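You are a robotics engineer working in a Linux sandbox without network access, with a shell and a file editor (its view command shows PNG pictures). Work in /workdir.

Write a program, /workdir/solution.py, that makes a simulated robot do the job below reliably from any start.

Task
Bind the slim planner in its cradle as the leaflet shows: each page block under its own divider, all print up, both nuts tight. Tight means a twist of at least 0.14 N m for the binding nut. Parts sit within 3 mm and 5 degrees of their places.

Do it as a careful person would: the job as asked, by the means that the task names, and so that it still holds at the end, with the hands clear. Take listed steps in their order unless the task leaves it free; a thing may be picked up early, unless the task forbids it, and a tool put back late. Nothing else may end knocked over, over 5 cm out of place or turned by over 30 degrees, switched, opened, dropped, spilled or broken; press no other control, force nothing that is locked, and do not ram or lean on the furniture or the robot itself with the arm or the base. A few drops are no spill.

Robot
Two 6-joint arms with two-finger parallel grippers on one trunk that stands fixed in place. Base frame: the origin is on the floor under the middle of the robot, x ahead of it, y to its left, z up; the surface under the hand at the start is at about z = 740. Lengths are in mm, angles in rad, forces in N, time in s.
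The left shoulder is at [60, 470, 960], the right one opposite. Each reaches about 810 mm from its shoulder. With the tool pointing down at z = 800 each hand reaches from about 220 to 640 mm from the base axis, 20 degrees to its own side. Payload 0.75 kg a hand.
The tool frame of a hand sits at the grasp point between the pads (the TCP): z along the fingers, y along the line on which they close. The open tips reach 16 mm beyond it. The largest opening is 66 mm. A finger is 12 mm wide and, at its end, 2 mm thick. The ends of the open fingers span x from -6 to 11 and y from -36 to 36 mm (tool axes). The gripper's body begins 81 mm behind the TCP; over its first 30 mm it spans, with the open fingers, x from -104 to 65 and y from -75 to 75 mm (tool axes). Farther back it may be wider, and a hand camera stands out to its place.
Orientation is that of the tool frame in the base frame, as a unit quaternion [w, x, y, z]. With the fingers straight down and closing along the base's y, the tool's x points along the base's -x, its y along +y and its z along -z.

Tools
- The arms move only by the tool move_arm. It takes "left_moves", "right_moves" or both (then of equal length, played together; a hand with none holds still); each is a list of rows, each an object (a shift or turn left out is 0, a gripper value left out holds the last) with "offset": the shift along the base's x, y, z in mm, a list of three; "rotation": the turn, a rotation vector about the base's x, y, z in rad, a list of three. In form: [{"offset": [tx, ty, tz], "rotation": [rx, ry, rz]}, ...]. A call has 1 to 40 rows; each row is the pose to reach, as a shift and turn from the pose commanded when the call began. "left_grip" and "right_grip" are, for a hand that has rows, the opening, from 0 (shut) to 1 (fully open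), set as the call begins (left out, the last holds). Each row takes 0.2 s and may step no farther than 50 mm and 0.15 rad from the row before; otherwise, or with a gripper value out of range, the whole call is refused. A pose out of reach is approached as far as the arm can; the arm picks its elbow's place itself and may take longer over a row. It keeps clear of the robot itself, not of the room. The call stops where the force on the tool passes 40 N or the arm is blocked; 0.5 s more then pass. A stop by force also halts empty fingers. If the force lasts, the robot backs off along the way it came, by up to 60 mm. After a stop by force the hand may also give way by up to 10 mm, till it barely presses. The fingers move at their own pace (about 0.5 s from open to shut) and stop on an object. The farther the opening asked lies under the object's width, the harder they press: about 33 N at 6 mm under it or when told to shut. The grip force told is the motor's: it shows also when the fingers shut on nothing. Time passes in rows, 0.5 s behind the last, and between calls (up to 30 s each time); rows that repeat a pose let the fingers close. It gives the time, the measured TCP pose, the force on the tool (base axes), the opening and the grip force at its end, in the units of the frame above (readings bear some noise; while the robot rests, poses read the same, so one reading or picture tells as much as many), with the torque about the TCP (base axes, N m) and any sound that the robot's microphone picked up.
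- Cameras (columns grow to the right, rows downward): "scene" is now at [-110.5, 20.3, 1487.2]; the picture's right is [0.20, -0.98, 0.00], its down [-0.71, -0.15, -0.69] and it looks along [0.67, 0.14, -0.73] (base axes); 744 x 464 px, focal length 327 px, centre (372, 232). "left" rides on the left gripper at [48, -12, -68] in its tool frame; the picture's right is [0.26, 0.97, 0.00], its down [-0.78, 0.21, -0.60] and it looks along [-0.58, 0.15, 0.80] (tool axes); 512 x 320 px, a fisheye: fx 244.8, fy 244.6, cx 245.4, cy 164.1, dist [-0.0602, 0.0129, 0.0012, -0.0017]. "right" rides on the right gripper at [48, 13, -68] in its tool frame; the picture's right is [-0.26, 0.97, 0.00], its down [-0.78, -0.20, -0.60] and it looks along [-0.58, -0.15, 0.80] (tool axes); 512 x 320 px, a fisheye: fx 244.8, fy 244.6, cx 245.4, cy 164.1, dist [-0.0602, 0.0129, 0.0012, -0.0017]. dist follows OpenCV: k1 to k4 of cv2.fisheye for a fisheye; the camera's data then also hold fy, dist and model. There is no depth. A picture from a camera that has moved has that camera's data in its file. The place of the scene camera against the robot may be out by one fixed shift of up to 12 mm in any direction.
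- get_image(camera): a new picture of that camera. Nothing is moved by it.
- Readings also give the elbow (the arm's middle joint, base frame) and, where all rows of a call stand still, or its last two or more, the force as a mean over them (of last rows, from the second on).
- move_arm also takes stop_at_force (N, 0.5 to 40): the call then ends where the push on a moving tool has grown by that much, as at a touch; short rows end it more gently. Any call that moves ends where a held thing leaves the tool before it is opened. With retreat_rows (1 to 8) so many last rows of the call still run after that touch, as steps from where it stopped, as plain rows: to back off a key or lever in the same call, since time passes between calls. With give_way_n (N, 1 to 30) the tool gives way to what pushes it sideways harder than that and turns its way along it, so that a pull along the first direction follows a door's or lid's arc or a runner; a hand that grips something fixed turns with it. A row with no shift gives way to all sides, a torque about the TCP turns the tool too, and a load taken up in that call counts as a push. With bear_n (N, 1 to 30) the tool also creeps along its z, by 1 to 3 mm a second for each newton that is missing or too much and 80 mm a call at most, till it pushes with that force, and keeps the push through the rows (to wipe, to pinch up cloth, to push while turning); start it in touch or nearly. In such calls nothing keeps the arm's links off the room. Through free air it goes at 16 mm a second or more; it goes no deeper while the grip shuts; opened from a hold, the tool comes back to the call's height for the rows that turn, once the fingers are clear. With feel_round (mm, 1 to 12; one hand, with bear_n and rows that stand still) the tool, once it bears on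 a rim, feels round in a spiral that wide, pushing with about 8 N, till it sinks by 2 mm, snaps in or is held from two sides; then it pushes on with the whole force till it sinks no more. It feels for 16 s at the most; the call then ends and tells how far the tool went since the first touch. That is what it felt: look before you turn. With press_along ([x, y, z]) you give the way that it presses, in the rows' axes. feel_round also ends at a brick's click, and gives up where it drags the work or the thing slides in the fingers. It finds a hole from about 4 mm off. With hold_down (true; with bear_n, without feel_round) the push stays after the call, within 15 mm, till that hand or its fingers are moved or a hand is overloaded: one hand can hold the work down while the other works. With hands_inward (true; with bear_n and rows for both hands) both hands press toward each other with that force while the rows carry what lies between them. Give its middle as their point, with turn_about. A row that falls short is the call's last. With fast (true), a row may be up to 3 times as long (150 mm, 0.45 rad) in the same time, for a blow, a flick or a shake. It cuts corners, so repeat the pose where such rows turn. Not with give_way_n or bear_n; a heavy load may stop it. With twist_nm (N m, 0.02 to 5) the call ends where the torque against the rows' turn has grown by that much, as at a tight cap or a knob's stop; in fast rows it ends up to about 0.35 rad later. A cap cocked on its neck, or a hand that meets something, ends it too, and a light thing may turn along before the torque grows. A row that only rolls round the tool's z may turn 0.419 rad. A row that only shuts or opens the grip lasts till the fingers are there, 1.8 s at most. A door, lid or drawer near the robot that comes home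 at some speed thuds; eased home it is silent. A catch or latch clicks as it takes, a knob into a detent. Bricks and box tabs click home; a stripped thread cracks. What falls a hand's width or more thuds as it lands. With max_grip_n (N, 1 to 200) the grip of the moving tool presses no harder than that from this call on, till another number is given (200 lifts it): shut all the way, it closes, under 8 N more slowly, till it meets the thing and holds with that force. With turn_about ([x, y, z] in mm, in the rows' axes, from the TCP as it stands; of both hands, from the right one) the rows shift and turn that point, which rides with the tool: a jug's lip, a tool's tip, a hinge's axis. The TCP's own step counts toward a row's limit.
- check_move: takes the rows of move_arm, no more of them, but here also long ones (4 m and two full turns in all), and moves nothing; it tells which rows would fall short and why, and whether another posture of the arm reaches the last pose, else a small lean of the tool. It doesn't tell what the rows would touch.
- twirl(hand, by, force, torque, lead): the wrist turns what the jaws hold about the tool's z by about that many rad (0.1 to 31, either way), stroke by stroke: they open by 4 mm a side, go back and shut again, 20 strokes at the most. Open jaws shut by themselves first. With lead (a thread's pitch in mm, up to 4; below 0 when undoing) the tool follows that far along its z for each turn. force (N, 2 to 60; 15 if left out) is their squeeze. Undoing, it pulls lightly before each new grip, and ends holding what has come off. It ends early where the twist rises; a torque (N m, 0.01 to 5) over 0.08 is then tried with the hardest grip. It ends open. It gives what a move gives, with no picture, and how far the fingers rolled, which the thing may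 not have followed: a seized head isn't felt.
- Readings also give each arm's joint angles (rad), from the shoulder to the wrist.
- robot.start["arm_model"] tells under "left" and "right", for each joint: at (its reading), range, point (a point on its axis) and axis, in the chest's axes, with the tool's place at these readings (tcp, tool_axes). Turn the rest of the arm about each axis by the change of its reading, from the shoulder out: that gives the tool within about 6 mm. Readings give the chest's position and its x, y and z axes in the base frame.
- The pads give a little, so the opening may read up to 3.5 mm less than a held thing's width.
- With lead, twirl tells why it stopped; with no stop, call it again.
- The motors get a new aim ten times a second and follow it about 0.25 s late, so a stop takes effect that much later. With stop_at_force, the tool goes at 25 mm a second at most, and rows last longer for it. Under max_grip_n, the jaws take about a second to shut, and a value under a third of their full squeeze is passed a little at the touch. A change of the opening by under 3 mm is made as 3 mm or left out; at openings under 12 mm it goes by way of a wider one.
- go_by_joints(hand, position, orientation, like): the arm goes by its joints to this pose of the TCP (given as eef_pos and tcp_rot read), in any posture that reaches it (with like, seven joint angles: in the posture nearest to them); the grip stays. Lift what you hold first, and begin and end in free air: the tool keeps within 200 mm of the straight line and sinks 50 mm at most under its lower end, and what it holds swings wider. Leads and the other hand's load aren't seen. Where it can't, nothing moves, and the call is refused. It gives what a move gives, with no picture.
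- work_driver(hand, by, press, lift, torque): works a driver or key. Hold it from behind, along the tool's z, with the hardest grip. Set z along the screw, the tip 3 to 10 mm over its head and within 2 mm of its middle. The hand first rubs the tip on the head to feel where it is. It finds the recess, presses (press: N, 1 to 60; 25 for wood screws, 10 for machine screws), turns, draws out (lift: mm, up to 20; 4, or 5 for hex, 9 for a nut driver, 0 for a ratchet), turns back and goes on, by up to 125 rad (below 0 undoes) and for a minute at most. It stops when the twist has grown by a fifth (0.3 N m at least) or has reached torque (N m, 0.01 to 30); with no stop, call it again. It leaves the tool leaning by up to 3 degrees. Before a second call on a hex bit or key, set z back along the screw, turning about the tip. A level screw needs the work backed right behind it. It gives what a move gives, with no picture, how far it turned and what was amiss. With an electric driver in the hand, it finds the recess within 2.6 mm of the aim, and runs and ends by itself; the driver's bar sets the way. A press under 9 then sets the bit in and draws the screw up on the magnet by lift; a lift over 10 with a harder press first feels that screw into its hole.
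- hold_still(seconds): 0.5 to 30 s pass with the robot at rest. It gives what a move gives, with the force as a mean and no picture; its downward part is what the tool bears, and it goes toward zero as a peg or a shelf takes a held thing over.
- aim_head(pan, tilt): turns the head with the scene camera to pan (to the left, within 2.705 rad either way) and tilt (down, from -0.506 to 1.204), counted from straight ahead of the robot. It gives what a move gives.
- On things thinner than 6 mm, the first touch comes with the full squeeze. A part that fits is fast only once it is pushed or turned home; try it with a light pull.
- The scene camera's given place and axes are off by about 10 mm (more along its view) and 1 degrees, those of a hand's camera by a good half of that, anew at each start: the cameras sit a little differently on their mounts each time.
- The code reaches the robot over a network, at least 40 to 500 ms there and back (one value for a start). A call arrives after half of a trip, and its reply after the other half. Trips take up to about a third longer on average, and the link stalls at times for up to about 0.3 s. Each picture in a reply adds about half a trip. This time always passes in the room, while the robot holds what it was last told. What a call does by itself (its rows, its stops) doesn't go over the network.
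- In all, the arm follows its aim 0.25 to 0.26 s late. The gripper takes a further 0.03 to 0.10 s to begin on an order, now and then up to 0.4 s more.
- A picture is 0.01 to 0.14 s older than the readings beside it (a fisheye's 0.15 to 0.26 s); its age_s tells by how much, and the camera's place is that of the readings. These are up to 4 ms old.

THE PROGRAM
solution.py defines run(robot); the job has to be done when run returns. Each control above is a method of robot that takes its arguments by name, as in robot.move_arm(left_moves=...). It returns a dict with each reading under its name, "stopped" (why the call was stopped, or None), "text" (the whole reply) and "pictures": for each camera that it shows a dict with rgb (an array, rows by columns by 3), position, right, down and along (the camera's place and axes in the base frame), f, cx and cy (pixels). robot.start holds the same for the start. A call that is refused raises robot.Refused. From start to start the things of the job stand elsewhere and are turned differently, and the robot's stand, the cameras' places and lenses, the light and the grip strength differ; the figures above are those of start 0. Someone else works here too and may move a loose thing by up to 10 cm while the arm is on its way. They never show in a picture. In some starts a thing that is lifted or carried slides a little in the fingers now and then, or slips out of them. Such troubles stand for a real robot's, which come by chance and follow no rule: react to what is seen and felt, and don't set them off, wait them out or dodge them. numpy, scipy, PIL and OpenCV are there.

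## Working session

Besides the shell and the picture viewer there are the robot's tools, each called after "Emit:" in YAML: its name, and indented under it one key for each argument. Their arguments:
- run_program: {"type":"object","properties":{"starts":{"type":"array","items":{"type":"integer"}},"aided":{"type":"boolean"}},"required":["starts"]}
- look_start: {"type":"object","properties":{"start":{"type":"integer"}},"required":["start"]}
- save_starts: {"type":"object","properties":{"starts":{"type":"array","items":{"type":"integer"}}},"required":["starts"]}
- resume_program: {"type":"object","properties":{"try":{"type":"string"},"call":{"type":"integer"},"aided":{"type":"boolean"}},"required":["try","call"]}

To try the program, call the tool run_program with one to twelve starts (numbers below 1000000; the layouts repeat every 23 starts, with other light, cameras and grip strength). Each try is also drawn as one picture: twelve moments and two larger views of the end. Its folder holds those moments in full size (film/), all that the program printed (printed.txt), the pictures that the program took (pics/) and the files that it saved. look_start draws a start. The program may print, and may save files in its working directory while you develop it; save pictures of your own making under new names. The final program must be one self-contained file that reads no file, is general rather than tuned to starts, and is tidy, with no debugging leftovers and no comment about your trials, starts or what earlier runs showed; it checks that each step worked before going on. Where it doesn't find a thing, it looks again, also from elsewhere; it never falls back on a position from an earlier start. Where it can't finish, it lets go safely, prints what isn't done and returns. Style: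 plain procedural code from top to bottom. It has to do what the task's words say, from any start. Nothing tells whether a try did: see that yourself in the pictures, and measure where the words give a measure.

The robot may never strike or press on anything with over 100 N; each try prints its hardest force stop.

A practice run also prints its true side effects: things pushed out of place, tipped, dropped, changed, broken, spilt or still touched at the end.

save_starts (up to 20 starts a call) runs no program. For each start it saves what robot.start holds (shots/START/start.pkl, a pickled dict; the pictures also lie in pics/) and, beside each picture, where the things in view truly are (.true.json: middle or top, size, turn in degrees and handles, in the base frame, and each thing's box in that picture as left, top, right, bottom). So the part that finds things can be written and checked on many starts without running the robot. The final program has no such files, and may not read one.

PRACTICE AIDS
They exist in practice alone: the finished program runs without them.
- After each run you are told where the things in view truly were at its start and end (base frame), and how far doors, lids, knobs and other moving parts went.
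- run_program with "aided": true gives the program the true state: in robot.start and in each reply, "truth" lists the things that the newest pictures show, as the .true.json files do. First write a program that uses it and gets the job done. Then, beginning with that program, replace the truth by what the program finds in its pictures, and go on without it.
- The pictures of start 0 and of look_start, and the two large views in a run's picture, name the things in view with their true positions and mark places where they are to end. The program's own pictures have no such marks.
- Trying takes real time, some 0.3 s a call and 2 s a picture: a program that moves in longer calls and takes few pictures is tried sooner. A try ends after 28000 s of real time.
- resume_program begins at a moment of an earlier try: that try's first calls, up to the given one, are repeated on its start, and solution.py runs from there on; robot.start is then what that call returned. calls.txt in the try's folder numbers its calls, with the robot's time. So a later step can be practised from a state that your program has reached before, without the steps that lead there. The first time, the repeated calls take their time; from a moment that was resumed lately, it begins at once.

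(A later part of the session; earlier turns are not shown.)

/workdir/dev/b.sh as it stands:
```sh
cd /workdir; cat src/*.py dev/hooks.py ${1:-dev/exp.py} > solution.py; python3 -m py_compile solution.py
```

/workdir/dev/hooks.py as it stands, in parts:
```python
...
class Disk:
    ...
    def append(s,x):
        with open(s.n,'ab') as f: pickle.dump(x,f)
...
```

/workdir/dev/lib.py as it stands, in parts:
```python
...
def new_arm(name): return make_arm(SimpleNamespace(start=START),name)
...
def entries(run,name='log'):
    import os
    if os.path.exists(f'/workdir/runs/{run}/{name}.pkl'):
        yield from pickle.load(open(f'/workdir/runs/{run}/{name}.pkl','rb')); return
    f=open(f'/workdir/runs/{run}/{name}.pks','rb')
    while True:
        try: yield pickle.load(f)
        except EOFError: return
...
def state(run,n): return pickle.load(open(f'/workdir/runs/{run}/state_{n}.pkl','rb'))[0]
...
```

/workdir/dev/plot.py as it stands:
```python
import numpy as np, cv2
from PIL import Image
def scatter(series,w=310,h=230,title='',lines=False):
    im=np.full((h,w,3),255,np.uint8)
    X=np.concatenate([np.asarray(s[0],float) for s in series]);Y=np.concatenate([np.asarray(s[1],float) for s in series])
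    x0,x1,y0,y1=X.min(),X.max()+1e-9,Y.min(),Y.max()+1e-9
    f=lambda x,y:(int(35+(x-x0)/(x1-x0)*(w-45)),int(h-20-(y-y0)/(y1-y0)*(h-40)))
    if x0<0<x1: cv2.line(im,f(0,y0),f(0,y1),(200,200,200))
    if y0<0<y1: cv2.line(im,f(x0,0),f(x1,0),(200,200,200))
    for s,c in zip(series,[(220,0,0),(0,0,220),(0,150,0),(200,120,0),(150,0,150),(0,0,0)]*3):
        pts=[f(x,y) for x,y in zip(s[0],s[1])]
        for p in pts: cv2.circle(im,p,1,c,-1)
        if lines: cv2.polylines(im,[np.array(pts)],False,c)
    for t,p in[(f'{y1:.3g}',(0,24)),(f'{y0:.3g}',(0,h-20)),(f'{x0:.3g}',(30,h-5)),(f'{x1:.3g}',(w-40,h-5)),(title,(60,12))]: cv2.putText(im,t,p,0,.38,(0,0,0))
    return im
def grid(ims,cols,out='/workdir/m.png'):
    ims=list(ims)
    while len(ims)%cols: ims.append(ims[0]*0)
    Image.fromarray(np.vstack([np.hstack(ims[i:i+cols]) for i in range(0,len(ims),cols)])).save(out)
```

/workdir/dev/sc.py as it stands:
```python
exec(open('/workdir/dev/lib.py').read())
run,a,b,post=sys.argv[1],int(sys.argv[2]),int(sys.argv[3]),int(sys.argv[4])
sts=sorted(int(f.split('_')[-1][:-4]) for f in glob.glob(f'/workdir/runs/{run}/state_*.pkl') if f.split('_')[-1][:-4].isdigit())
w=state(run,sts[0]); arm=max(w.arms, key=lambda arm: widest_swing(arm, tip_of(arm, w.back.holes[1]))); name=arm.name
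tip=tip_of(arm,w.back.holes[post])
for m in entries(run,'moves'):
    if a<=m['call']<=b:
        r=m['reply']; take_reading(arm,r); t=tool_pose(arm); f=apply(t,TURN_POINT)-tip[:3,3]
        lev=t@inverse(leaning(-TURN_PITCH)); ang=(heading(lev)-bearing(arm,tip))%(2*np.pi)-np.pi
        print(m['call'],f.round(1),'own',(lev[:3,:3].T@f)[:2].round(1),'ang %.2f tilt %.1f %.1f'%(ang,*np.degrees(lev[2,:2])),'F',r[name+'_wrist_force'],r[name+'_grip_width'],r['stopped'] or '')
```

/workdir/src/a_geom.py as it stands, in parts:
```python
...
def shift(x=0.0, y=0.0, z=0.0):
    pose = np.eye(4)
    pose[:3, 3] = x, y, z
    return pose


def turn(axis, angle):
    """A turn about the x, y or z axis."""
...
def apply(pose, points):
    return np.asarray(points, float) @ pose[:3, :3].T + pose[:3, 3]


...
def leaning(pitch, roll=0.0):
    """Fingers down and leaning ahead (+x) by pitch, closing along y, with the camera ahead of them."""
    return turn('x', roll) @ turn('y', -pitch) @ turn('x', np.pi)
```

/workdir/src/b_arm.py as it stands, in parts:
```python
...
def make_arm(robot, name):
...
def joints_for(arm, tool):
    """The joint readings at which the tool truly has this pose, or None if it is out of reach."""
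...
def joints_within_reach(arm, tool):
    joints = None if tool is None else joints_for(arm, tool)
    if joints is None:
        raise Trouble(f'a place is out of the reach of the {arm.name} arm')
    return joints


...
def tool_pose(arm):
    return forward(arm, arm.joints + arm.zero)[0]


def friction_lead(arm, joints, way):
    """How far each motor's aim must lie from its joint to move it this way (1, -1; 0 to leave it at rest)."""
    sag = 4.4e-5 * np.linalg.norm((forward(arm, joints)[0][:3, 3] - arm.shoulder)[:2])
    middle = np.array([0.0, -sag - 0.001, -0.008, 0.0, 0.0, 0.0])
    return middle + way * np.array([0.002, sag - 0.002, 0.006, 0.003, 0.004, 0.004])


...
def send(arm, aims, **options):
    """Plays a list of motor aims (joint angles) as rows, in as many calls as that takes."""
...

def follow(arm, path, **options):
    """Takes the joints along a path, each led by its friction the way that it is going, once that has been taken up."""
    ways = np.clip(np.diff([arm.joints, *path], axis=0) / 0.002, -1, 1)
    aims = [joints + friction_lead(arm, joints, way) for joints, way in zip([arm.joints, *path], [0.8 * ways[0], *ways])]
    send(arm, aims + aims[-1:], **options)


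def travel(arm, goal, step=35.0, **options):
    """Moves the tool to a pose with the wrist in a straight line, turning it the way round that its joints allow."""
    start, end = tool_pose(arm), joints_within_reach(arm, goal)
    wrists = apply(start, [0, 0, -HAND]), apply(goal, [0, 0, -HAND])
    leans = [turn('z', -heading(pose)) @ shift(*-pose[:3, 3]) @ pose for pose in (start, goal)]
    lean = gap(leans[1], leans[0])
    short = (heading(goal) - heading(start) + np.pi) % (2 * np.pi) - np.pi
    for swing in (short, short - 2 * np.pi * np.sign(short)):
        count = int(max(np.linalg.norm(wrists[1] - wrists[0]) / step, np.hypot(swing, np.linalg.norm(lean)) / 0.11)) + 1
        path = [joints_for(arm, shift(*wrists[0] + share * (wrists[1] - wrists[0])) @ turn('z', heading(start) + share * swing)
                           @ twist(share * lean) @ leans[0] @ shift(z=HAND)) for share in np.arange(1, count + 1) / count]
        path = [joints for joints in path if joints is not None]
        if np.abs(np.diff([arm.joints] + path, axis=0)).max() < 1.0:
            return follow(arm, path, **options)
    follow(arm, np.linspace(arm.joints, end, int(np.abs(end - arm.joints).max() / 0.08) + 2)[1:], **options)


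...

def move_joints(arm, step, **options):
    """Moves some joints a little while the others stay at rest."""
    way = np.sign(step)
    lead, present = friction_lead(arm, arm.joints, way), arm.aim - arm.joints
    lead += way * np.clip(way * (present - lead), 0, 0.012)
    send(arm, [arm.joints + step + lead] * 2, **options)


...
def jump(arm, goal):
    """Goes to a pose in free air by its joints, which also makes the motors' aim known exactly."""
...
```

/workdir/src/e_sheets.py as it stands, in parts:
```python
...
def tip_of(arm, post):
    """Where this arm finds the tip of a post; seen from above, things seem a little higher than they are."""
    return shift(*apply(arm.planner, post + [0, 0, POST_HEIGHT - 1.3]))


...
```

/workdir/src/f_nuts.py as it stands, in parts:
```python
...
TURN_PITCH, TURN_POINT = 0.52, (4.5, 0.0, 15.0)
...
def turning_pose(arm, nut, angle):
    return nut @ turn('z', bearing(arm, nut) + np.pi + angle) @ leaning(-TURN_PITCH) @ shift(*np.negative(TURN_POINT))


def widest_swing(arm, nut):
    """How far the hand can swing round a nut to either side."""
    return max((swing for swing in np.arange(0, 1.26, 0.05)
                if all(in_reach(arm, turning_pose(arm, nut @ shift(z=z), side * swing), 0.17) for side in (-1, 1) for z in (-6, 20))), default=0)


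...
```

```bash
cd /workdir && ls runs/036_start5/*.pkl; python3 dev/sc.py 036_start5 787 900 1 | cut -c1-130
```

```text
runs/036_start5/state_130.pkl
runs/036_start5/state_173.pkl
runs/036_start5/state_217.pkl
runs/036_start5/state_306.pkl
runs/036_start5/state_349.pkl
runs/036_start5/state_391.pkl
runs/036_start5/state_426.pkl
runs/036_start5/state_536.pkl
runs/036_start5/state_570.pkl
runs/036_start5/state_639.pkl
runs/036_start5/state_721.pkl
runs/036_start5/state_787.pkl
runs/036_start5/state_999.pkl
788 [-139.6  404.9  125.5] own [108.2 426.3] ang -1.97 tilt 38.1 -0.4 F [-4.2, 0.3, 0.1] 31.0 
789 [-139.2  404.8  125.7] own [108.7 426. ] ang -1.97 tilt 38.2 -0.4 F [-4.0, 1.2, -0.3] 31.0 
790 [-137.5  404.7  125.5] own [109.5 425.3] ang -1.97 tilt 38.2 -0.4 F [-4.0, 1.7, -1.7] 31.0 
791 [-67.6  51.   50.1] own [92.  3.] ang 0.08 tilt 9.8 -0.0 F [-5.8, 6.1, 0.9] 31.0 
792 [ 0.7  0.6 40.1] own [-0.5 -0.7] ang 0.70 tilt 0.2 -0.1 F [-8.4, 9.3, -0.7] 31.0 
793 [ 0.   0.5 15. ] own [ 0.1 -0.5] ang 0.70 tilt 0.4 -0.2 F [-0.8, 2.1, 2.4] 31.0 
794 [ 0.2 -0.4 18.3] own [-0.3  0.5] ang 0.42 tilt 0.0 0.3 F [5.8, -6.0, -2.7] 31.0 
795 [ 1.  -0.2 19.5] own [-1.  -0.4] ang 0.14 tilt -0.1 0.0 F [9.5, -8.4, -1.4] 31.0 
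796 [-0.6 -0.1 16.3] own [0.4 0.6] ang -0.14 tilt 0.4 0.1 F [-9.4, 6.1, 0.2] 31.0 
797 [ 0.7 -0.2 16. ] own [-0.4 -0.6] ang -0.42 tilt 0.2 -0.0 F [-8.3, 7.8, -0.1] 31.0 
798 [-0.4  0.2 16.1] own [0.3 0.3] ang -0.71 tilt 0.1 -0.1 F [-11.7, 6.5, 0.1] 31.0 
799 [ 0.3  0.3 16.5] own [-0.3 -0.4] ang 0.70 tilt 0.1 0.0 F [-8.7, 11.0, -0.3] 31.0 
802 [-0.9 -0.4 -1.9] own [0.9 0.4] ang 0.70 tilt 0.2 0.2 F [0.9, -1.2, 2.1] 31.0 
803 [ 0.6  1.9 -1.2] own [-0.5 -1.9] ang 0.72 tilt -0.7 -0.3 F [-4.8, 7.0, -1.3] 31.0 
804 [ 0.1  0.6 -1.3] own [-0.1 -0.6] ang 0.71 tilt -0.5 -0.0 F [-1.4, 1.9, 0.0] 31.0 
805 [ 0.8  0.5 -0.7] own [-0.8 -0.6] ang 0.71 tilt -0.9 -0.0 F [5.9, -6.1, -0.8] 31.0 
806 [ 0.7  0.4 -0.7] own [-0.7 -0.5] ang 0.71 tilt -0.9 0.0 F [2.4, -3.4, 0.0] 19.1 
807 [ 0.6  0.4 -0.8] own [-0.5 -0.5] ang 0.47 tilt 0.2 -0.0 F [10.8, -11.2, -2.9] 19.1 
808 [ 0.4  0.4 -0.8] own [-0.1 -0.5] ang 0.23 tilt 0.0 -0.1 F [9.1, -9.0, -2.0] 19.1 
809 [ 0.1  0.6 -0.7] own [ 0.3 -0.6] ang 0.00 tilt 0.1 -0.2 F [10.8, -9.3, -3.8] 19.1 
810 [ 0.   0.4 -0.8] own [ 0.3 -0.3] ang -0.23 tilt 0.1 -0.1 F [-8.1, 5.5, 0.4] 19.1 
811 [-0.   0.1 -0.7] own [ 0.1 -0. ] ang -0.47 tilt 0.0 -0.0 F [-6.9, 4.5, 1.8] 19.1 
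812 [-0.2 -0.2 -0.6] own [-0.2  0.2] ang -0.71 tilt 0.0 -0.1 F [-10.3, 6.5, 1.1] 19.1 
813 [ 1.2 -0.2  1.4] own [-0.3 -1.2] ang -0.71 tilt -0.0 -0.4 F [6.7, -4.8, -0.1] 31.0 
814 [ 0.2  0.  -2.3] own [-0.2 -0. ] ang 0.70 tilt 0.3 -0.3 F [-8.8, 10.2, 1.0] 31.0 
815 [ 0.7 -1.2  4.3] own [-0.7  1.2] ang 0.72 tilt 0.5 0.3 F [-6.8, 7.0, -0.3] 31.0 
816 [ 0.1 -0.3  1.2] own [-0.1  0.3] ang 0.71 tilt 0.6 0.1 F [4.2, -5.7, 1.2] 31.0 
817 [ 0.9 -0.5  4.2] own [-0.8  0.4] ang 0.72 tilt 0.5 0.1 F [-4.8, 5.2, 1.2] 18.4 
818 [ 0.3 -1.5  3.8] own [-1.6 -0.1] ang -0.70 tilt -0.5 -0.2 F [-9.2, 5.5, 2.1] 17.8 
819 [ 0.1 -0.3  1.6] own [-0.3 -0.1] ang -0.70 tilt -0.3 -0.2 F [8.3, -5.9, -0.6] 30.8 
820 [-0.7 -0.4 -2.5] own [0.7 0.4] ang 0.71 tilt 0.1 -0.0 F [-8.6, 10.1, 0.4] 30.8 
821 [ 2.1 -1.8  7.7] own [-2.2  1.7] ang 0.72 tilt -0.3 0.4 F [-6.4, 5.3, 0.2] 30.8 
822 [ 0.9 -1.4  4.9] own [-1.   1.4] ang 0.71 tilt -0.1 0.2 F [0.8, -1.6, -0.3] 30.8 
823 [ 1.  -1.7  4.4] own [-1.1  1.6] ang 0.71 tilt -0.1 0.2 F [-1.4, 1.8, 2.8] 30.8 
824 [-0.9  2.6 -0. ] own [ 1.  -2.5] ang 0.73 tilt 0.4 -0.5 F [-2.5, 2.9, 0.7] 30.8 
825 [ 0.6 -1.5  3.2] own [-0.7  1.5] ang 0.72 tilt -0.0 0.3 F [5.8, -6.7, -0.1] 30.8 
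826 [-2.2  3.1 -3.8] own [ 2.3 -3. ] ang 0.72 tilt 0.6 -0.6 F [-4.3, 4.1, -0.5] 30.8 
827 [ 0.7 -0.4  3.1] own [-0.7  0.4] ang 0.72 tilt -0.0 0.2 F [3.7, -4.1, 0.0] 30.8 
828 [ 0.6 -0.9  2.9] own [-0.7  0.9] ang 0.71 tilt 0.0 0.2 F [-1.2, 0.8, -0.6] 30.8 
829 [-1.8  1.7 -1.5] own [ 1.8 -1.6] ang 0.72 tilt 0.6 -0.4 F [-0.5, -0.2, 0.2] 30.8 
830 [-0.1  1.5 -0.4] own [ 0.2 -1.5] ang 0.72 tilt 0.4 -0.2 F [-4.7, 5.5, 0.7] 30.8 
831 [0.8 0.8 4.3] own [-0.7 -0.8] ang 0.72 tilt 0.4 0.1 F [-7.7, 8.0, 0.3] 17.8 
832 [ 0.2 -1.5  2.4] own [-1.6 -0.1] ang -0.70 tilt -0.1 -0.4 F [-10.3, 6.3, 1.8] 17.8 
833 [ 2.6 -2.7  8.2] own [-3.  -2.3] ang -0.70 tilt -0.2 -0.7 F [-6.2, 3.6, -0.1] 30.8 
834 [-0.3  1.9 -2. ] own [ 0.4 -1.9] ang 0.70 tilt 0.1 0.1 F [-8.9, 9.7, 0.8] 30.8 
837 [-0.5  1.3 -2.1] own [ 0.5 -1.3] ang 0.71 tilt -0.3 -0.1 F [6.7, -6.6, -0.4] 30.8 
838 [-0.1 -0.9  0.3] own [0.  0.9] ang 0.70 tilt -0.3 0.2 F [-4.8, 5.7, -0.7] 30.8 
839 [-0.9  0.6  0.7] own [ 0.9 -0.6] ang 0.70 tilt 0.1 -0.1 F [-5.6, 6.5, -0.1] 30.8 
840 [-0.6  0.4  2.9] own [ 0.6 -0.4] ang 0.70 tilt 0.1 -0.1 F [-2.5, 3.1, -0.3] 18.5 
841 [ 0.7 -0.1  1.9] own [-0.1 -0.7] ang -0.70 tilt -0.2 -0.1 F [-9.7, 6.9, 2.3] 18.5 
842 [1.2 0.3 4.1] own [ 0.2 -1.2] ang -0.70 tilt 0.1 -0.0 F [-7.0, 4.3, -0.3] 31.5 
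843 [-0.6 -0.  -2. ] own [0.6 0. ] ang 0.70 tilt 0.0 -0.0 F [-9.6, 9.0, 0.9] 31.5 
844 [ 0.6 -0.4  1.6] own [-0.6  0.4] ang 0.71 tilt -0.4 0.1 F [2.8, -2.4, -0.4] 31.5 
845 [-1.4  0.4  0.1] own [ 1.4 -0.3] ang 0.70 tilt 0.7 0.1 F [-4.9, 5.3, -1.2] 31.5 
846 [-1.2  0.7  0.6] own [ 1.3 -0.7] ang 0.70 tilt 0.9 0.1 F [-4.3, 5.1, 0.1] 18.9 
847 [0.8 1.2 0.5] own [ 1.1 -1. ] ang -0.70 tilt 0.0 -0.2 F [-11.3, 8.6, 3.1] 18.9 
848 [3.  0.3 6.1] own [-0.  -3.1] ang -0.70 tilt 0.1 -0.5 F [-8.3, 5.4, -0.6] 31.0 
849 [-0.9  0.2 -2. ] own [ 0.9 -0.1] ang 0.70 tilt 0.1 -0.1 F [-8.9, 10.2, 0.9] 31.0 
850 [ 0.4 -0.9  2.3] own [-0.5  0.9] ang 0.71 tilt -0.3 0.0 F [-4.9, 6.7, -0.8] 31.0 
851 [-1.5  0.6  0.3] own [ 1.5 -0.5] ang 0.72 tilt 0.2 -0.2 F [4.3, -5.3, 0.1] 31.0 
852 [-2.2  0.3  1.7] own [ 2.2 -0.2] ang 0.72 tilt 0.5 -0.1 F [-8.4, 10.1, -0.3] 18.7 
853 [0.9 0.3 0.7] own [ 0.2 -1. ] ang -0.70 tilt -0.0 -0.3 F [-9.9, 6.3, 2.5] 17.8 
854 [ 3.1 -0.9  6.9] own [-1.3 -3. ] ang -0.70 tilt -0.1 -0.6 F [0.1, 0.6, 0.8] 30.8 
855 [-0.6  0.7 -2.4] own [ 0.7 -0.6] ang 0.70 tilt 0.2 -0.3 F [-7.7, 10.6, 0.5] 30.8 
858 [-0.4 -0.8  1.5] own [0.3 0.9] ang 0.72 tilt -0.4 -0.1 F [-6.3, 6.8, -1.2] 30.8 
859 [ 0.8 -1.6  5.5] own [-0.9  1.6] ang 0.71 tilt 0.2 0.4 F [3.2, -4.9, 0.4] 30.8 
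860 [-1.  -0.4 -2. ] own [1.  0.5] ang 0.70 tilt 0.5 0.1 F [4.9, -6.0, 0.6] 30.8 
861 [-0.6 -1.5  2.1] own [0.6 1.5] ang 0.71 tilt 0.6 0.4 F [-8.2, 9.2, -2.6] 17.8 
862 [ 1.4 -1.1  1.5] own [-1.3 -1.3] ang -0.70 tilt -0.2 -0.5 F [-9.6, 5.5, 2.0] 17.8 
863 [ 3.  -1.2  6.9] own [-1.5 -2.9] ang -0.70 tilt -0.1 -0.6 F [-8.6, 5.0, -0.9] 31.0 
864 [ 0.1  0.7 -2.7] own [-0.1 -0.7] ang 0.71 tilt 0.4 -0.4 F [-3.4, 4.4, 1.1] 31.0 
865 [ 1.5 -1.3  3.6] own [-1.6  1.3] ang 0.72 tilt -0.4 0.1 F [-3.2, 3.8, 0.2] 31.0 
866 [-2.1  1.9 -3.2] own [ 2.1 -1.9] ang 0.73 tilt 0.6 -0.4 F [-3.0, 2.5, -0.6] 31.0 
867 [1.  0.3 2.2] own [-1.  -0.3] ang 0.74 tilt -0.8 -0.3 F [-3.5, 4.7, -0.5] 31.0 
868 [ 0.1 -1.2  3. ] own [-0.1  1.2] ang 0.72 tilt 0.5 0.3 F [-6.1, 6.8, -1.5] 31.0 
869 [-0.1 -0.  -1.7] own [0.1 0. ] ang 0.71 tilt 0.4 -0.0 F [1.1, -0.1, -0.3] 31.0 
870 [0.6 0.  1.2] own [-0.6 -0.1] ang 0.72 tilt 0.3 -0.1 F [-2.9, 3.7, 0.6] 18.5 
871 [1.6 0.  0.7] own [-0.2 -1.6] ang -0.70 tilt -0.0 -0.4 F [-10.4, 6.8, 2.9] 18.5 
872 [ 2.8 -1.3  5.1] own [-1.6 -2.7] ang -0.70 tilt -0.2 -0.6 F [6.1, -4.3, 0.4] 31.5 
873 [-0.1 -0.3 -3.1] own [0.1 0.3] ang 0.70 tilt 0.2 -0.2 F [-8.9, 9.3, -0.1] 31.5 
874 [ 0.9 -2.   5.9] own [-0.9  2. ] ang 0.72 tilt -0.0 0.3 F [-5.9, 5.8, -0.2] 31.5 
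875 [-0.6 -0.3 -2.8] own [0.6 0.3] ang 0.72 tilt 0.1 0.2 F [5.5, -5.3, 0.4] 31.5 
876 [ 1.3 -1.3  5.1] own [-1.4  1.2] ang 0.72 tilt -0.2 0.2 F [-5.9, 7.4, -1.5] 31.5 
877 [-0.  -0.8  1. ] own [-0.   0.8] ang 0.72 tilt 0.0 0.0 F [4.5, -5.1, 0.7] 31.5 
878 [-0.8 -1.1  3.5] own [0.7 1.2] ang 0.71 tilt 0.8 0.1 F [-6.6, 7.2, -0.9] 31.5 
879 [ 0.4 -1.7  1.8] own [-0.5  1.7] ang 0.71 tilt 0.4 0.3 F [4.4, -5.7, 1.0] 31.5 
880 [-0.3  1.5 -1.1] own [ 0.4 -1.4] ang 0.71 tilt 0.6 -0.3 F [0.6, -1.2, -0.6] 31.5 
881 [-0.5  0.7  1.4] own [ 0.5 -0.7] ang 0.72 tilt 0.7 -0.1 F [-7.8, 9.2, -2.4] 19.1 
882 [ 1.8  1.3 -1.2] own [ 1.1 -2. ] ang -0.70 tilt 0.2 -0.4 F [-10.6, 8.1, 1.3] 19.1 
883 [3.4 0.9 2.5] own [ 0.6 -3.5] ang -0.70 tilt 0.3 -0.6 F [-2.8, 1.7, -0.8] 31.0 
884 [-0.4  1.  -3.3] own [ 0.4 -1. ] ang 0.70 tilt 0.1 0.0 F [-7.4, 8.5, 1.0] 31.0 
887 [ 1.5 -0.8  6.9] own [-1.6  0.7] ang 0.70 tilt -0.1 0.1 F [-5.4, 6.0, -1.8] 31.0 
888 [ 0.9 -0.8  2.1] own [-0.9  0.7] ang 0.70 tilt -0.0 0.2 F [5.6, -7.2, -0.6] 31.0 
889 [ 1.1 -0.3  2.2] own [-1.1  0.3] ang 0.70 tilt -0.1 0.1 F [-5.0, 5.4, 0.7] 18.9 
890 [ 2.1 -0.   1.9] own [-0.2 -2.1] ang -0.70 tilt 0.3 -0.2 F [-11.2, 7.3, 1.8] 18.7 
891 [2.5 0.5 1.6] own [ 0.3 -2.6] ang -0.70 tilt 0.4 -0.3 F [0.2, 0.2, -0.4] 30.8 
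892 [ 0.3  0.3 -0.8] own [-0.3 -0.3] ang 0.70 tilt 0.2 -0.1 F [-7.8, 7.4, 0.8] 30.8 
893 [ 3.  -1.8  9.6] own [-3.1  1.6] ang 0.71 tilt -0.2 0.2 F [-6.8, 7.1, -0.1] 30.8 
894 [ 1.  -1.3  0.1] own [-1.   1.2] ang 0.70 tilt 0.1 0.3 F [5.8, -6.0, 0.9] 30.8 
895 [ 2.3 -1.6  7. ] own [-2.4  1.5] ang 0.71 tilt 0.1 0.4 F [-6.5, 6.6, -1.9] 30.8 
896 [ 1.1 -0.6  4.5] own [-1.1  0.6] ang 0.71 tilt 0.4 0.1 F [5.0, -5.2, 0.9] 30.8 
897 [ 1.8 -1.2  3.8] own [-1.8  1.1] ang 0.70 tilt 0.1 0.2 F [4.6, -3.8, 0.1] 30.8 
898 [0.3 0.7 2.8] own [-0.3 -0.7] ang 0.70 tilt 0.5 -0.3 F [-1.4, 0.9, -0.2] 30.8 
899 [0.1 0.3 5.2] own [-0.1 -0.4] ang 0.70 tilt 0.6 -0.4 F [-8.2, 8.4, -2.3] 17.8 
900 [3.6 1.2 2.1] own [ 0.8 -3.7] ang -0.70 tilt -0.0 -0.4 F [-8.9, 6.6, 0.9] 17.8 
```

```bash
cd /workdir && cp -r src src_bak_036 && cat > dev/t30.py <<'E'
exec(open('/workdir/dev/lib.py').read())
w=state('036_start5',787); arm=w.arms[0]
for p in (0.52,0.6,0.66,0.72):
    TURN_PITCH=p
    for post in (1,0):
        tip=tip_of(arm,w.back.holes[post]); s=widest_swing(arm,tip)
        print(p,post,round(s,2),*[joints_for(arm,turning_pose(arm,tip@shift(z=-3),a)) for a in (min(s,.7) if post else s,0,-(min(s,.7) if post else s))])
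E
python3 dev/t30.py
```

```text
0.52 1 0.7 [ 0.84  1.03  0.75 -0.36  1.06  1.  ] [0.73 0.89 1.02 0.07 0.74 0.02] [ 0.61  1.03  0.75  0.51  1.06 -0.96]
0.52 0 1.25 [ 1.02  0.93  0.94 -0.47  1.27  1.62] [0.84 0.66 1.47 0.07 0.52 0.02] [ 0.67  0.93  0.94  0.62  1.27 -1.58]
0.6 1 0.8 [ 0.86  0.99  0.87 -0.47  0.96  1.1 ] [0.73 0.85 1.14 0.07 0.58 0.02] [ 0.59  0.99  0.87  0.62  0.96 -1.06]
0.6 0 1.25 [ 1.04  0.94  0.96 -0.56  1.26  1.68] [0.84 0.63 1.56 0.07 0.38 0.02] [ 0.64  0.94  0.96  0.71  1.26 -1.64]
0.66 1 0.85 [ 0.87  0.96  0.94 -0.57  0.91  1.2 ] [0.73 0.82 1.22 0.07 0.47 0.02] [ 0.58  0.96  0.94  0.71  0.91 -1.15]
0.66 0 1.25 [ 1.06  0.94  0.97 -0.63  1.27  1.73] [0.84 0.62 1.61 0.07 0.28 0.02] [ 0.62  0.94  0.97  0.78  1.27 -1.69]
0.72 1 0.85 [ 0.89  0.95  1.   -0.67  0.86  1.3 ] [0.73 0.8  1.28 0.07 0.36 0.02] [ 0.57  0.95  1.    0.82  0.86 -1.25]
0.72 0 1.25 [ 1.08  0.95  0.98 -0.69  1.27  1.78] [0.84 0.61 1.66 0.07 0.18 0.02] [ 0.61  0.95  0.98  0.84  1.27 -1.74]
```

```bash
cd /workdir && python3 - <<'E'
p='src/b_arm.py'; s=open(p).read()
old=s[s.index("def follow(arm, path"):s.index("def travel(")]
new='''def aims_along(arm, path):
    """The aims that take the joints along a path, each led by its friction the way that it is going, once that has been taken up."""
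    ways = np.clip(np.diff(path, axis=0) / 0.002, -1, 1)
    aims = [joints + friction_lead(arm, joints, way) for joints, way in zip(path, [0.8 * ways[0], *ways])]
    return aims + aims[-1:]


def follow(arm, path):
    send(arm, aims_along(arm, [arm.joints, *path]))


'''
s=s.replace(old,new)
s=s.replace("def travel(arm, goal, step=35.0, **options):","def travel(arm, goal, step=35.0):").replace("return follow(arm, path, **options)","return follow(arm, path)").replace("+ 2)[1:], **options)","+ 2)[1:])")
s=s.replace("def move_joints(arm, step, **options):","def move_joints(arm, step):").replace("lead] * 2, **options)","lead] * 2)")
open(p,'w').write(s)
E
grep -n "options" src/*.py
cat > dev/exp.py <<'E'
def main(robot):
    global TURN_PITCH
    arms=[make_arm(robot,n) for n in('left','right')]
    for arm in arms: jump(arm, shift(330, 400 * arm.side, 950) @ turn('z', np.pi) @ leaning(0))
    arm=arms[0]
    def path(nut,a,b): return aims_along(arm,[joints_within_reach(arm,turning_pose(arm,nut,x)) for x in np.linspace(a,b,int(abs(b-a)/0.135)+2)])
    def where(nut): 
        return (apply(tool_pose(arm),TURN_POINT)-nut[:3,3]).round(1)
    for TURN_PITCH,nut,sw in ((0.52,shift(535,21,845),0.7),(0.6,shift(535,21,845),0.8),(0.6,shift(435,21,845),1.25)):
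        jump(arm,turning_pose(arm,shift(z=60)@nut,-sw)); travel(arm,turning_pose(arm,nut,-sw))
        send(arm,path(nut,-sw,sw))
        print('CASE',TURN_PITCH,nut[0,3])
        for k in range(3):
            out=[where(nut)]
            send(arm,[arm.aim]*2,left_grip=0.28); out.append(where(nut))
            P=path(nut,sw,-sw); n=len(P)//2
            if k==0:
                for part in (P[:2],P[2:n],P[n:n+2],P[n+2:]): send(arm,part); out.append(where(nut))
            else: send(arm,P); out.append(where(nut))
            send(arm,[arm.aim]*2,left_grip=0.47); out.append(where(nut))
            send(arm,path(nut,-sw,sw))
            print(*out)
    print('x\nx\nx\nx')
E
sh dev/b.sh
```

```text
src/b_arm.py:103:def send(arm, aims, **options):
src/b_arm.py:115:        reply = order(arm, 'move_arm', **{arm.name + '_moves': rows}, **options)
src/e_sheets.py:142:    options = itertools.product((1, -1), (6, 13, -4, -14, -24, -34, -44, -52, -60, 24, 36), (0.52, 0.58, 0.35, 0.15),
src/e_sheets.py:145:    for way, x, pitch, roll in sorted(options, key=lambda o: abs(o[1] - 4) + 40 * abs(o[2] - 0.52) + 300 * abs(o[3])):
```

Emit:
run_program:
  starts: [5,3,6]
  aided: true

```text
start 5: the program ran to its end; ended at 129 s after 62 calls; force stops 0; side effects: none; picture: runs/038_start5/film.png
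truly, at the start (base frame, mm): page block middle [480.0, -207.0, 760.0], turned -90.0 degrees; tab divider middle [480.0, 299.0, 758.0], turned -90.0 degrees; page block middle [622.0, 270.0, 760.0], turned 0.0 degrees; tab divider middle [480.0, -121.0, 758.0], turned -90.0 degrees; page block middle [480.0, 213.0, 760.0], turned -90.0 degrees; tab divider middle [480.0, -301.0, 758.0], turned -90.0 degrees; page block middle [622.0, 80.0, 760.0], turned 0.0 degrees; tab divider middle [480.0, 119.0, 758.0], turned -90.0 degrees; planner front cover middle [625.0, -110.0, 758.0], turned 0.0 degrees; binding nut middle [668.0, -295.0, 754.0], turned -22.0 degrees; binding nut middle [593.0, -393.0, 745.0], turned 144.0 degrees; planner back cover middle [485.0, 0.0, 788.0], turned -90.0 degrees; binding board middle [525.0, 0.0, 753.0], turned -90.0 degrees
truly, at the end (base frame, mm): page block middle [480.0, -207.0, 760.0], turned -90.0 degrees; tab divider middle [480.0, 299.0, 758.0], turned -90.0 degrees; page block middle [622.0, 270.0, 760.0], turned 0.0 degrees; tab divider middle [480.0, -121.0, 758.0], turned -90.0 degrees; page block middle [480.0, 213.0, 760.0], turned -90.0 degrees; tab divider middle [480.0, -301.0, 758.0], turned -90.0 degrees; page block middle [622.0, 80.0, 760.0], turned 0.0 degrees; tab divider middle [480.0, 119.0, 758.0], turned -90.0 degrees; planner front cover middle [625.0, -110.0, 758.0], turned 0.0 degrees; binding nut middle [668.0, -295.0, 754.0], turned -22.0 degrees; binding nut middle [593.0, -393.0, 745.0], turned 144.0 degrees; planner back cover middle [485.0, 0.0, 788.0], turned -90.0 degrees; binding board middle [525.0, 0.0, 753.0], turned -90.0 degrees; planner leaflet middle [800.0, -2.0, 873.0], turned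 -89.0 degrees; burnisher middle [185.0, -690.0, 752.0], turned -86.0 degrees; caddy middle [335.0, -730.0, 757.0], turned -90.0 degrees
x
x
END calls 62 rss 98 cpu 1 wall 78 recoveries 0

start 3: the program ran to its end; ended at 137 s after 62 calls; force stops 0; side effects: none; picture: runs/038_start3/film.png
truly, at the start (base frame, mm): page block middle [480.0, -207.0, 760.0], turned -90.0 degrees; tab divider middle [480.0, 299.0, 758.0], turned -90.0 degrees; page block middle [622.0, 270.0, 760.0], turned 0.0 degrees; tab divider middle [480.0, -121.0, 758.0], turned -90.0 degrees; page block middle [480.0, 213.0, 760.0], turned -90.0 degrees; tab divider middle [480.0, -301.0, 758.0], turned -90.0 degrees; page block middle [622.0, 80.0, 760.0], turned 0.0 degrees; tab divider middle [480.0, 119.0, 758.0], turned -90.0 degrees; planner front cover middle [625.0, -110.0, 758.0], turned 0.0 degrees; binding nut middle [628.0, -333.0, 754.0], turned 126.0 degrees; planner back cover middle [485.0, 0.0, 788.0], turned -90.0 degrees; binding board middle [525.0, 0.0, 753.0], turned -90.0 degrees
truly, at the end (base frame, mm): page block middle [480.0, -207.0, 760.0], turned -90.0 degrees; tab divider middle [480.0, 299.0, 758.0], turned -90.0 degrees; page block middle [622.0, 270.0, 760.0], turned 0.0 degrees; tab divider middle [480.0, -121.0, 758.0], turned -90.0 degrees; page block middle [480.0, 213.0, 760.0], turned -90.0 degrees; tab divider middle [480.0, -301.0, 758.0], turned -90.0 degrees; page block middle [622.0, 80.0, 760.0], turned 0.0 degrees; tab divider middle [480.0, 119.0, 758.0], turned -90.0 degrees; planner front cover middle [625.0, -110.0, 758.0], turned 0.0 degrees; binding nut middle [628.0, -333.0, 754.0], turned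 126.0 degrees; binding nut middle [525.0, -389.0, 749.0], turned 142.0 degrees; planner back cover middle [485.0, 0.0, 788.0], turned -90.0 degrees; binding board middle [525.0, 0.0, 753.0], turned -90.0 degrees; planner leaflet middle [810.0, 24.0, 873.0], turned -89.0 degrees; burnisher middle [185.0, -690.0, 752.0], turned -86.0 degrees; caddy middle [335.0, -730.0, 757.0], turned -90.0 degrees
x
x
END calls 62 rss 98 cpu 1 wall 81 recoveries 0

start 6: the program ran to its end; ended at 132 s after 62 calls; force stops 0; side effects: none; picture: runs/038_start6/film.png
truly, at the start (base frame, mm): page block middle [480.0, -207.0, 760.0], turned -90.0 degrees; tab divider middle [480.0, 299.0, 758.0], turned -90.0 degrees; page block middle [622.0, 270.0, 760.0], turned 0.0 degrees; tab divider middle [480.0, -121.0, 758.0], turned -90.0 degrees; page block middle [480.0, 213.0, 760.0], turned -90.0 degrees; tab divider middle [480.0, -301.0, 758.0], turned -90.0 degrees; page block middle [622.0, 80.0, 760.0], turned 0.0 degrees; tab divider middle [480.0, 119.0, 758.0], turned -90.0 degrees; planner front cover middle [625.0, -110.0, 758.0], turned 0.0 degrees; binding nut middle [653.0, -390.0, 749.0], turned 95.0 degrees; binding nut middle [494.0, -394.0, 749.0], turned 5.0 degrees; planner back cover middle [485.0, 0.0, 788.0], turned -90.0 degrees; binding board middle [525.0, 0.0, 753.0], turned -90.0 degrees; planner leaflet middle [802.0, 68.0, 873.0], turned -86.0 degrees
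truly, at the end (base frame, mm): page block middle [480.0, -207.0, 760.0], turned -90.0 degrees; tab divider middle [480.0, 299.0, 758.0], turned -90.0 degrees; page block middle [622.0, 270.0, 760.0], turned 0.0 degrees; tab divider middle [480.0, -121.0, 758.0], turned -90.0 degrees; page block middle [480.0, 213.0, 760.0], turned -90.0 degrees; tab divider middle [480.0, -301.0, 758.0], turned -90.0 degrees; page block middle [622.0, 80.0, 760.0], turned 0.0 degrees; tab divider middle [480.0, 119.0, 758.0], turned -90.0 degrees; planner front cover middle [625.0, -110.0, 758.0], turned 0.0 degrees; binding nut middle [653.0, -390.0, 749.0], turned 95.0 degrees; binding nut middle [494.0, -394.0, 749.0], turned 5.0 degrees; planner back cover middle [485.0, 0.0, 788.0], turned -90.0 degrees; binding board middle [525.0, 0.0, 753.0], turned -90.0 degrees; planner leaflet middle [802.0, 68.0, 873.0], turned -86.0 degrees; burnisher middle [185.0, -690.0, 752.0], turned -86.0 degrees; caddy middle [335.0, -730.0, 757.0], turned -90.0 degrees
x
x
END calls 62 rss 98 cpu 1 wall 77 recoveries 0
```

```bash
cd /workdir && for s in 5 3 6; do grep -v '^x' runs/038_start$s/trace.txt | sed 's/  */ /g'; done
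```

```text
CASE 0.52 535.0
[-1.1 0.7 -2.6] [-0.5 0. -2.9] [-0. 0.2 0.9] [ 1. -0.2 1.4] [-0.3 1.2 -0.1] [-0.8 0.9 -2.2] [-0.8 0.8 -2.6]
[-0.5 -0.1 -2.9] [-0.3 -0. -2.6] [-0.6 1.2 -2.8] [-0.1 0.3 -2.6]
[-0.6 0.3 -3. ] [-1. 0. -3.4] [-0.4 0.9 -2.5] [-0.5 0.8 -2.2]
CASE 0.6 535.0
[-0.9 0.5 -2.8] [-0.5 0.1 -2. ] [-0.6 -1.7 1.1] [ 0.3 -0.8 1.8] [-0.5 0.5 -1.8] [-1.4 1.4 -2.9] [-1.3 1.3 -2.5]
[-0.2 -0.5 -2.6] [-0.5 -0.5 -5. ] [-0.8 0.9 -2.6] [-0.8 0.8 -2.5]
[-0.4 0.9 -3. ] [-0.2 0.5 -2.4] [ 0.4 0. -2.1] [ 0.5 -0.1 -1.8]
CASE 0.6 435.0
[-1.8 -0.6 -2.5] [-1.6 -0.4 -2. ] [-0.3 -1.7 -0.8] [ 0.1 -0.4 1.6] [ 0.1 0.5 -0.2] [ 0.7 0.7 -1.8] [ 1.1 0.9 -2.8]
[-1.7 -0.3 -2.6] [-1.8 -0.4 -2.8] [ 0.4 1.3 -2.6] [ 1. 1.8 -2.9]
[-1.1 0.6 -1.5] [-1.3 0.4 -1.7] [-0. 1.6 -1.5] [ 0.3 1.8 -1.5]
END calls 62 rss 98 cpu 1 wall 78 recoveries 0
CASE 0.52 535.0
[-0.6 0.4 -3.4] [-0.8 0.4 -3.3] [ 0.1 -1.2 3. ] [ 0.8 -0.6 3.1] [-0.5 0.5 -2.5] [-0.7 0.6 -3.3] [-0.6 0.5 -3. ]
[-0.5 0.2 -3.1] [-0.6 0.4 -3.2] [-0.9 0.4 -3.5] [-0.3 -0. -2.6]
[-0.5 0.8 -3.2] [-0.2 0.3 -3.1] [-0.6 0.3 -4. ] [-1. -0.3 -4.2]
CASE 0.6 535.0
[-0.8 0.5 -3.5] [-1.2 0.4 -3.3] [-0.2 -0.6 3.6] [ 1.2 -0.3 3.7] [-0.5 0.2 -3.8] [-0.6 0.6 -3.1] [-0.6 0.5 -3.1]
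[-1. 0.1 -3.7] [ 0.2 0.4 -3.2] [-1.1 0.9 -3.6] [-1.2 0.5 -3.2]
[-0.7 0.1 -2.7] [-0.5 -0.2 -2.4] [-0.7 0.4 -3.7] [-0.3 0.1 -3.2]
CASE 0.6 435.0
[-0.9 -0.1 -2.8] [-1.4 0.1 -3.1] [-0.6 -0.7 1.1] [-0.1 -1. 2.9] [-0.4 0. -1.1] [-0.1 1.1 -3.3] [-0.4 1.6 -4.4]
[-0.8 0.5 -2.5] [-1.2 -0.4 -2.3] [-0.1 1.1 -3.2] [-0.3 1.8 -3.8]
[-1.4 0.9 -2.7] [-1.7 -0.1 -3.7] [-0.2 1.2 -2.3] [ 0.7 1.1 -2.6]
END calls 62 rss 98 cpu 1 wall 81 recoveries 0
CASE 0.52 535.0
[-1. 0.7 -3.4] [-0.6 0.5 -3. ] [ 1. -1. 2.7] [ 0.9 -1.1 3. ] [-1.8 -0.7 -2.1] [-0.7 1.5 -3.3] [ 0.1 1. -3.3]
[-0.5 1.6 -4.1] [-0.2 1.3 -3.8] [-1.6 0.2 -4. ] [-1.6 -0.3 -3.2]
[-1. -0.3 -3.5] [-0.6 -0.6 -4. ] [-1.3 0. -3.2] [-1.2 0.1 -3.1]
CASE 0.6 535.0
[-0.8 1.4 -3. ] [-0.1 1.7 -2.5] [ 0.1 -1.6 2.9] [ 0.7 -0.4 3.8] [-0.5 -0.3 -1.9] [-0.9 0.5 -3. ] [-0.3 0.1 -2.7]
[-1.6 1.2 -3.4] [-0.9 1.5 -2.6] [-1.7 0.3 -4.1] [-1.5 0.3 -3.1]
[-0.4 1. -3.4] [-0.5 1.2 -3.3] [-1. 0.8 -3.5] [-0.5 0.8 -3.6]
CASE 0.6 435.0
[-0.3 1. -2.5] [-0.8 0.1 -3. ] [-1.2 -2. 0.9] [ 0.5 -0.4 2.9] [-0.9 0.5 -0.9] [-0.4 1.6 -1.9] [ 0. 1.9 -2.2]
[-1.7 1.7 -2.8] [-1.5 1.2 -2.9] [-0.8 1.9 -2.4] [-0.4 2.1 -2.6]
[-1. 0.6 -2.7] [-1.1 -0.2 -3. ] [ 0.1 1.7 -2.2] [ 0.5 1.9 -2.5]
END calls 62 rss 98 cpu 1 wall 77 recoveries 0
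```

```bash
cd /workdir && cat > dev/t31.py <<'E'
exec(open('/workdir/dev/lib.py').read())
arm=new_arm('left')
for s in (3,):
    for e in entries(f'038_start{s}','aims'):
        mid=friction_lead(arm,e['joints'],0)
        print(e['call'],len(e['aims']),e['grip'],'moved',((e['joints']-e['before'])*1000).round().astype(int),'lead',((e['aim']-e['joints'])*1000).round(1),'mid',round(mid[1]*1000,1))
E
python3 dev/t31.py | sed 's/  */ /g'
```

```text
4 4 None moved [ 2 25 140 34 -168 -84] lead [ 2.2 -7.4 -13.5 4.9 2.6 4.1] mid -29.6
5 13 None moved [ 229 0 -11 -834 6 1900] lead [ 3.3 -7.1 -14.9 -9. 4.8 9.9] mid -29.6
6 2 0.28 moved [ 3 3 -5 -8 6 12] lead [ 0.8 -10.1 -9.8 -1.3 -1.6 -2.5] mid -29.6
7 2 None moved [ -17 -63 104 43 -108 -128] lead [ -3. -51.7 -2.8 3.6 -1. -12.8] mid -29.7
8 4 None moved [ -86 -91 175 321 -216 -723] lead [ -2.9 -51. -4.4 7.7 1.4 -5.1] mid -29.6
9 2 None moved [ -47 18 -20 207 31 -405] lead [ -3.5 -7.1 -12.4 10.6 1. -11.3] mid -29.6
10 5 None moved [ -81 127 -241 274 278 -660] lead [ -1.9 -1.7 -27.2 0.6 13.9 6.6] mid -29.6
11 2 0.47 moved [ 0 1 -2 0 2 0] lead [ -1.9 -2.5 -25. 1. 12.3 6.9] mid -29.6
12 13 None moved [ 229 5 -11 -840 7 1906] lead [ 2.4 -7.3 -14.4 -6. 4.9 7.1] mid -29.6
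13 2 0.28 moved [ 0 1 -2 0 3 3] lead [ 2.4 -8.4 -12.3 -5.7 2.1 4.2] mid -29.6
14 13 None moved [ -229 0 2 840 0 -1902] lead [ -1.9 -8. -14.5 2. 2.5 0.2] mid -29.6
15 2 0.47 moved [ 0 6 -14 -2 9 1] lead [ -2. -13.7 -0.1 4.4 -6.9 -0.6] mid -29.6
16 13 None moved [ 228 -5 11 -837 -7 1899] lead [ 2.9 -8.9 -10.9 -6.4 -0.1 7. ] mid -29.6
17 2 0.28 moved [ 1 6 -12 0 8 0] lead [ 2.2 -14.7 0.8 -6. -7.6 7. ] mid -29.6
18 13 None moved [ -228 -4 10 832 -8 -1891] lead [ -3.6 -10.7 -9.4 9.4 0.8 -7.8] mid -29.6
19 2 0.47 moved [-1 1 1 8 -1 -9] lead [ -2.7 -11.7 -9.9 1.5 1.5 1.6] mid -29.6
20 13 None moved [ 229 -1 0 -841 -1 1903] lead [ 1.3 -11. -10.2 -4.8 2.1 4.4] mid -29.6
22 4 None moved [ -4 5 125 45 -149 -101] lead [ -2. -3.3 -12.5 6.1 2.2 -1.7] mid -29.6
23 14 None moved [ 292 -4 8 -1088 -8 2271] lead [ 2.5 0.6 -32.1 -2. 18.3 -4.4] mid -29.6
24 2 0.28 moved [ 1 1 -1 -1 3 0] lead [ 1.2 -0.1 -30.6 -0.5 15.7 -4.8] mid -29.6
25 2 None moved [ -17 -64 102 31 -106 -118] lead [ -3.7 -54.2 5.7 3.1 -14. -8.2] mid -29.6
26 5 None moved [ -132 -132 256 519 -354 -1026] lead [ -0.7 -50.4 -3.5 0.9 0.9 1.1] mid -29.6
27 2 None moved [ -54 30 -36 283 64 -491] lead [ -3.6 -8. -16.2 8.6 8.4 -6.6] mid -29.5
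28 5 None moved [ -91 173 -338 259 409 -636] lead [ -2.2 -7.3 -14.5 4.8 3. -1.6] mid -29.6
29 2 0.47 moved [-1 0 0 2 0 -4] lead [ -1.7 -7.7 -14.3 2.3 2.9 2.9] mid -29.6
30 14 None moved [ 293 2 -4 -1083 1 2264] lead [ 2.6 -9.3 -10.5 -10.7 1.4 6.5] mid -29.6
31 2 0.28 moved [ 0 1 0 -9 -1 8] lead [ 2.3 -10.2 -10.2 -1.8 2.8 -1. ] mid -29.6
32 14 None moved [ -292 -7 13 1089 -5 -2271] lead [ -2.7 -3.5 -22.8 5.2 7.8 2.2] mid -29.6
33 2 0.47 moved [ 0 0 0 4 0 -3] lead [ -2.3 -3.6 -22.7 1. 8.1 5.1] mid -29.6
34 14 None moved [ 292 4 -13 -1084 7 2262] lead [ 3. -8. -10.1 -11.1 1.2 11.6] mid -29.6
35 2 0.28 moved [ 2 1 -1 -9 1 12] lead [ 0.8 -9.4 -9. -2.5 0.1 -0.1] mid -29.6
36 14 None moved [ -294 -3 11 1092 -8 -2268] lead [ -2.1 -6. -19.7 1.7 8.2 -0.3] mid -29.6
37 2 0.47 moved [ 0 3 -9 -2 5 0] lead [ -2.2 -9.5 -11.1 3.5 3. -0.4] mid -29.6
38 14 None moved [ 293 2 -4 -1086 3 2261] lead [ 1.8 -11.9 -6.9 -6.9 -0. 6.7] mid -29.6
40 3 None moved [ -2 12 97 24 -122 -94] lead [-1.9 -8.1 -5.1 5. 0.7 -0.6] mid -26.7
42 21 None moved [ 401 -2 -1 -1240 2 3257] lead [ 2.7 -5.7 -15.6 -3.3 7.1 3. ] mid -26.7
43 2 0.28 moved [ 1 2 -3 1 5 5] lead [ 2.2 -7.9 -12.2 -4.6 1.9 -1.7] mid -26.6
44 2 None moved [ -5 -69 121 -16 -122 -76] lead [ -2.3 -50.7 4.2 -9.1 -9.7 -8. ] mid -26.7
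45 8 None moved [ -178 -258 480 520 -740 -1387] lead [ -3.2 -44.8 -3.9 3.8 0.3 -3.2] mid -26.6
46 2 None moved [ -65 16 -20 416 47 -651] lead [-3.4 -6. -9.6 12.9 -2.8 -8.5] mid -26.5
47 9 None moved [ -154 310 -576 319 811 -1151] lead [ -1.7 -6.7 -17. -0.2 6.3 2.4] mid -26.6
48 2 0.47 moved [-1 0 4 1 -2 -5] lead [ -1. -6.6 -21.2 -1.4 7.9 7.2] mid -26.6
50 21 None moved [ 402 -1 -5 -1240 3 3264] lead [ 3.1 -5.1 -15.7 -3.3 5.2 4.6] mid -26.6
51 2 0.28 moved [ 2 1 -1 -2 0 3] lead [ 1.2 -6.1 -14.3 -1.5 5.1 1.8] mid -26.7
53 21 None moved [ -403 -1 5 1241 -4 -3257] lead [ -1.8 -4.9 -19.6 0.1 8.7 -2.6] mid -26.6
54 2 0.47 moved [ 0 0 1 -2 1 -5] lead [ -1.7 -4.8 -20.9 2.5 7.7 2.5] mid -26.6
56 21 None moved [ 401 -3 2 -1235 -2 3258] lead [ 3.1 -1.4 -23. -4.7 9.2 5.9] mid -26.6
57 2 0.28 moved [ 2 10 -15 -1 11 7] lead [ 0.9 -11.4 -8. -3.4 -2. -0.7] mid -26.6
59 21 None moved [ -403 -7 9 1236 -7 -3253] lead [ -2.3 -4.5 -16.8 2.4 4.9 -8.3] mid -26.6
60 2 0.47 moved [ 0 5 -10 -5 5 -4] lead [-2.6 -9.3 -6.9 7.5 0. -4.4] mid -26.7
62 21 None moved [ 400 -2 5 -1229 -3 3253] lead [ 3.2 -7.1 -11.7 -6.2 3.4 3.7] mid -26.7
```

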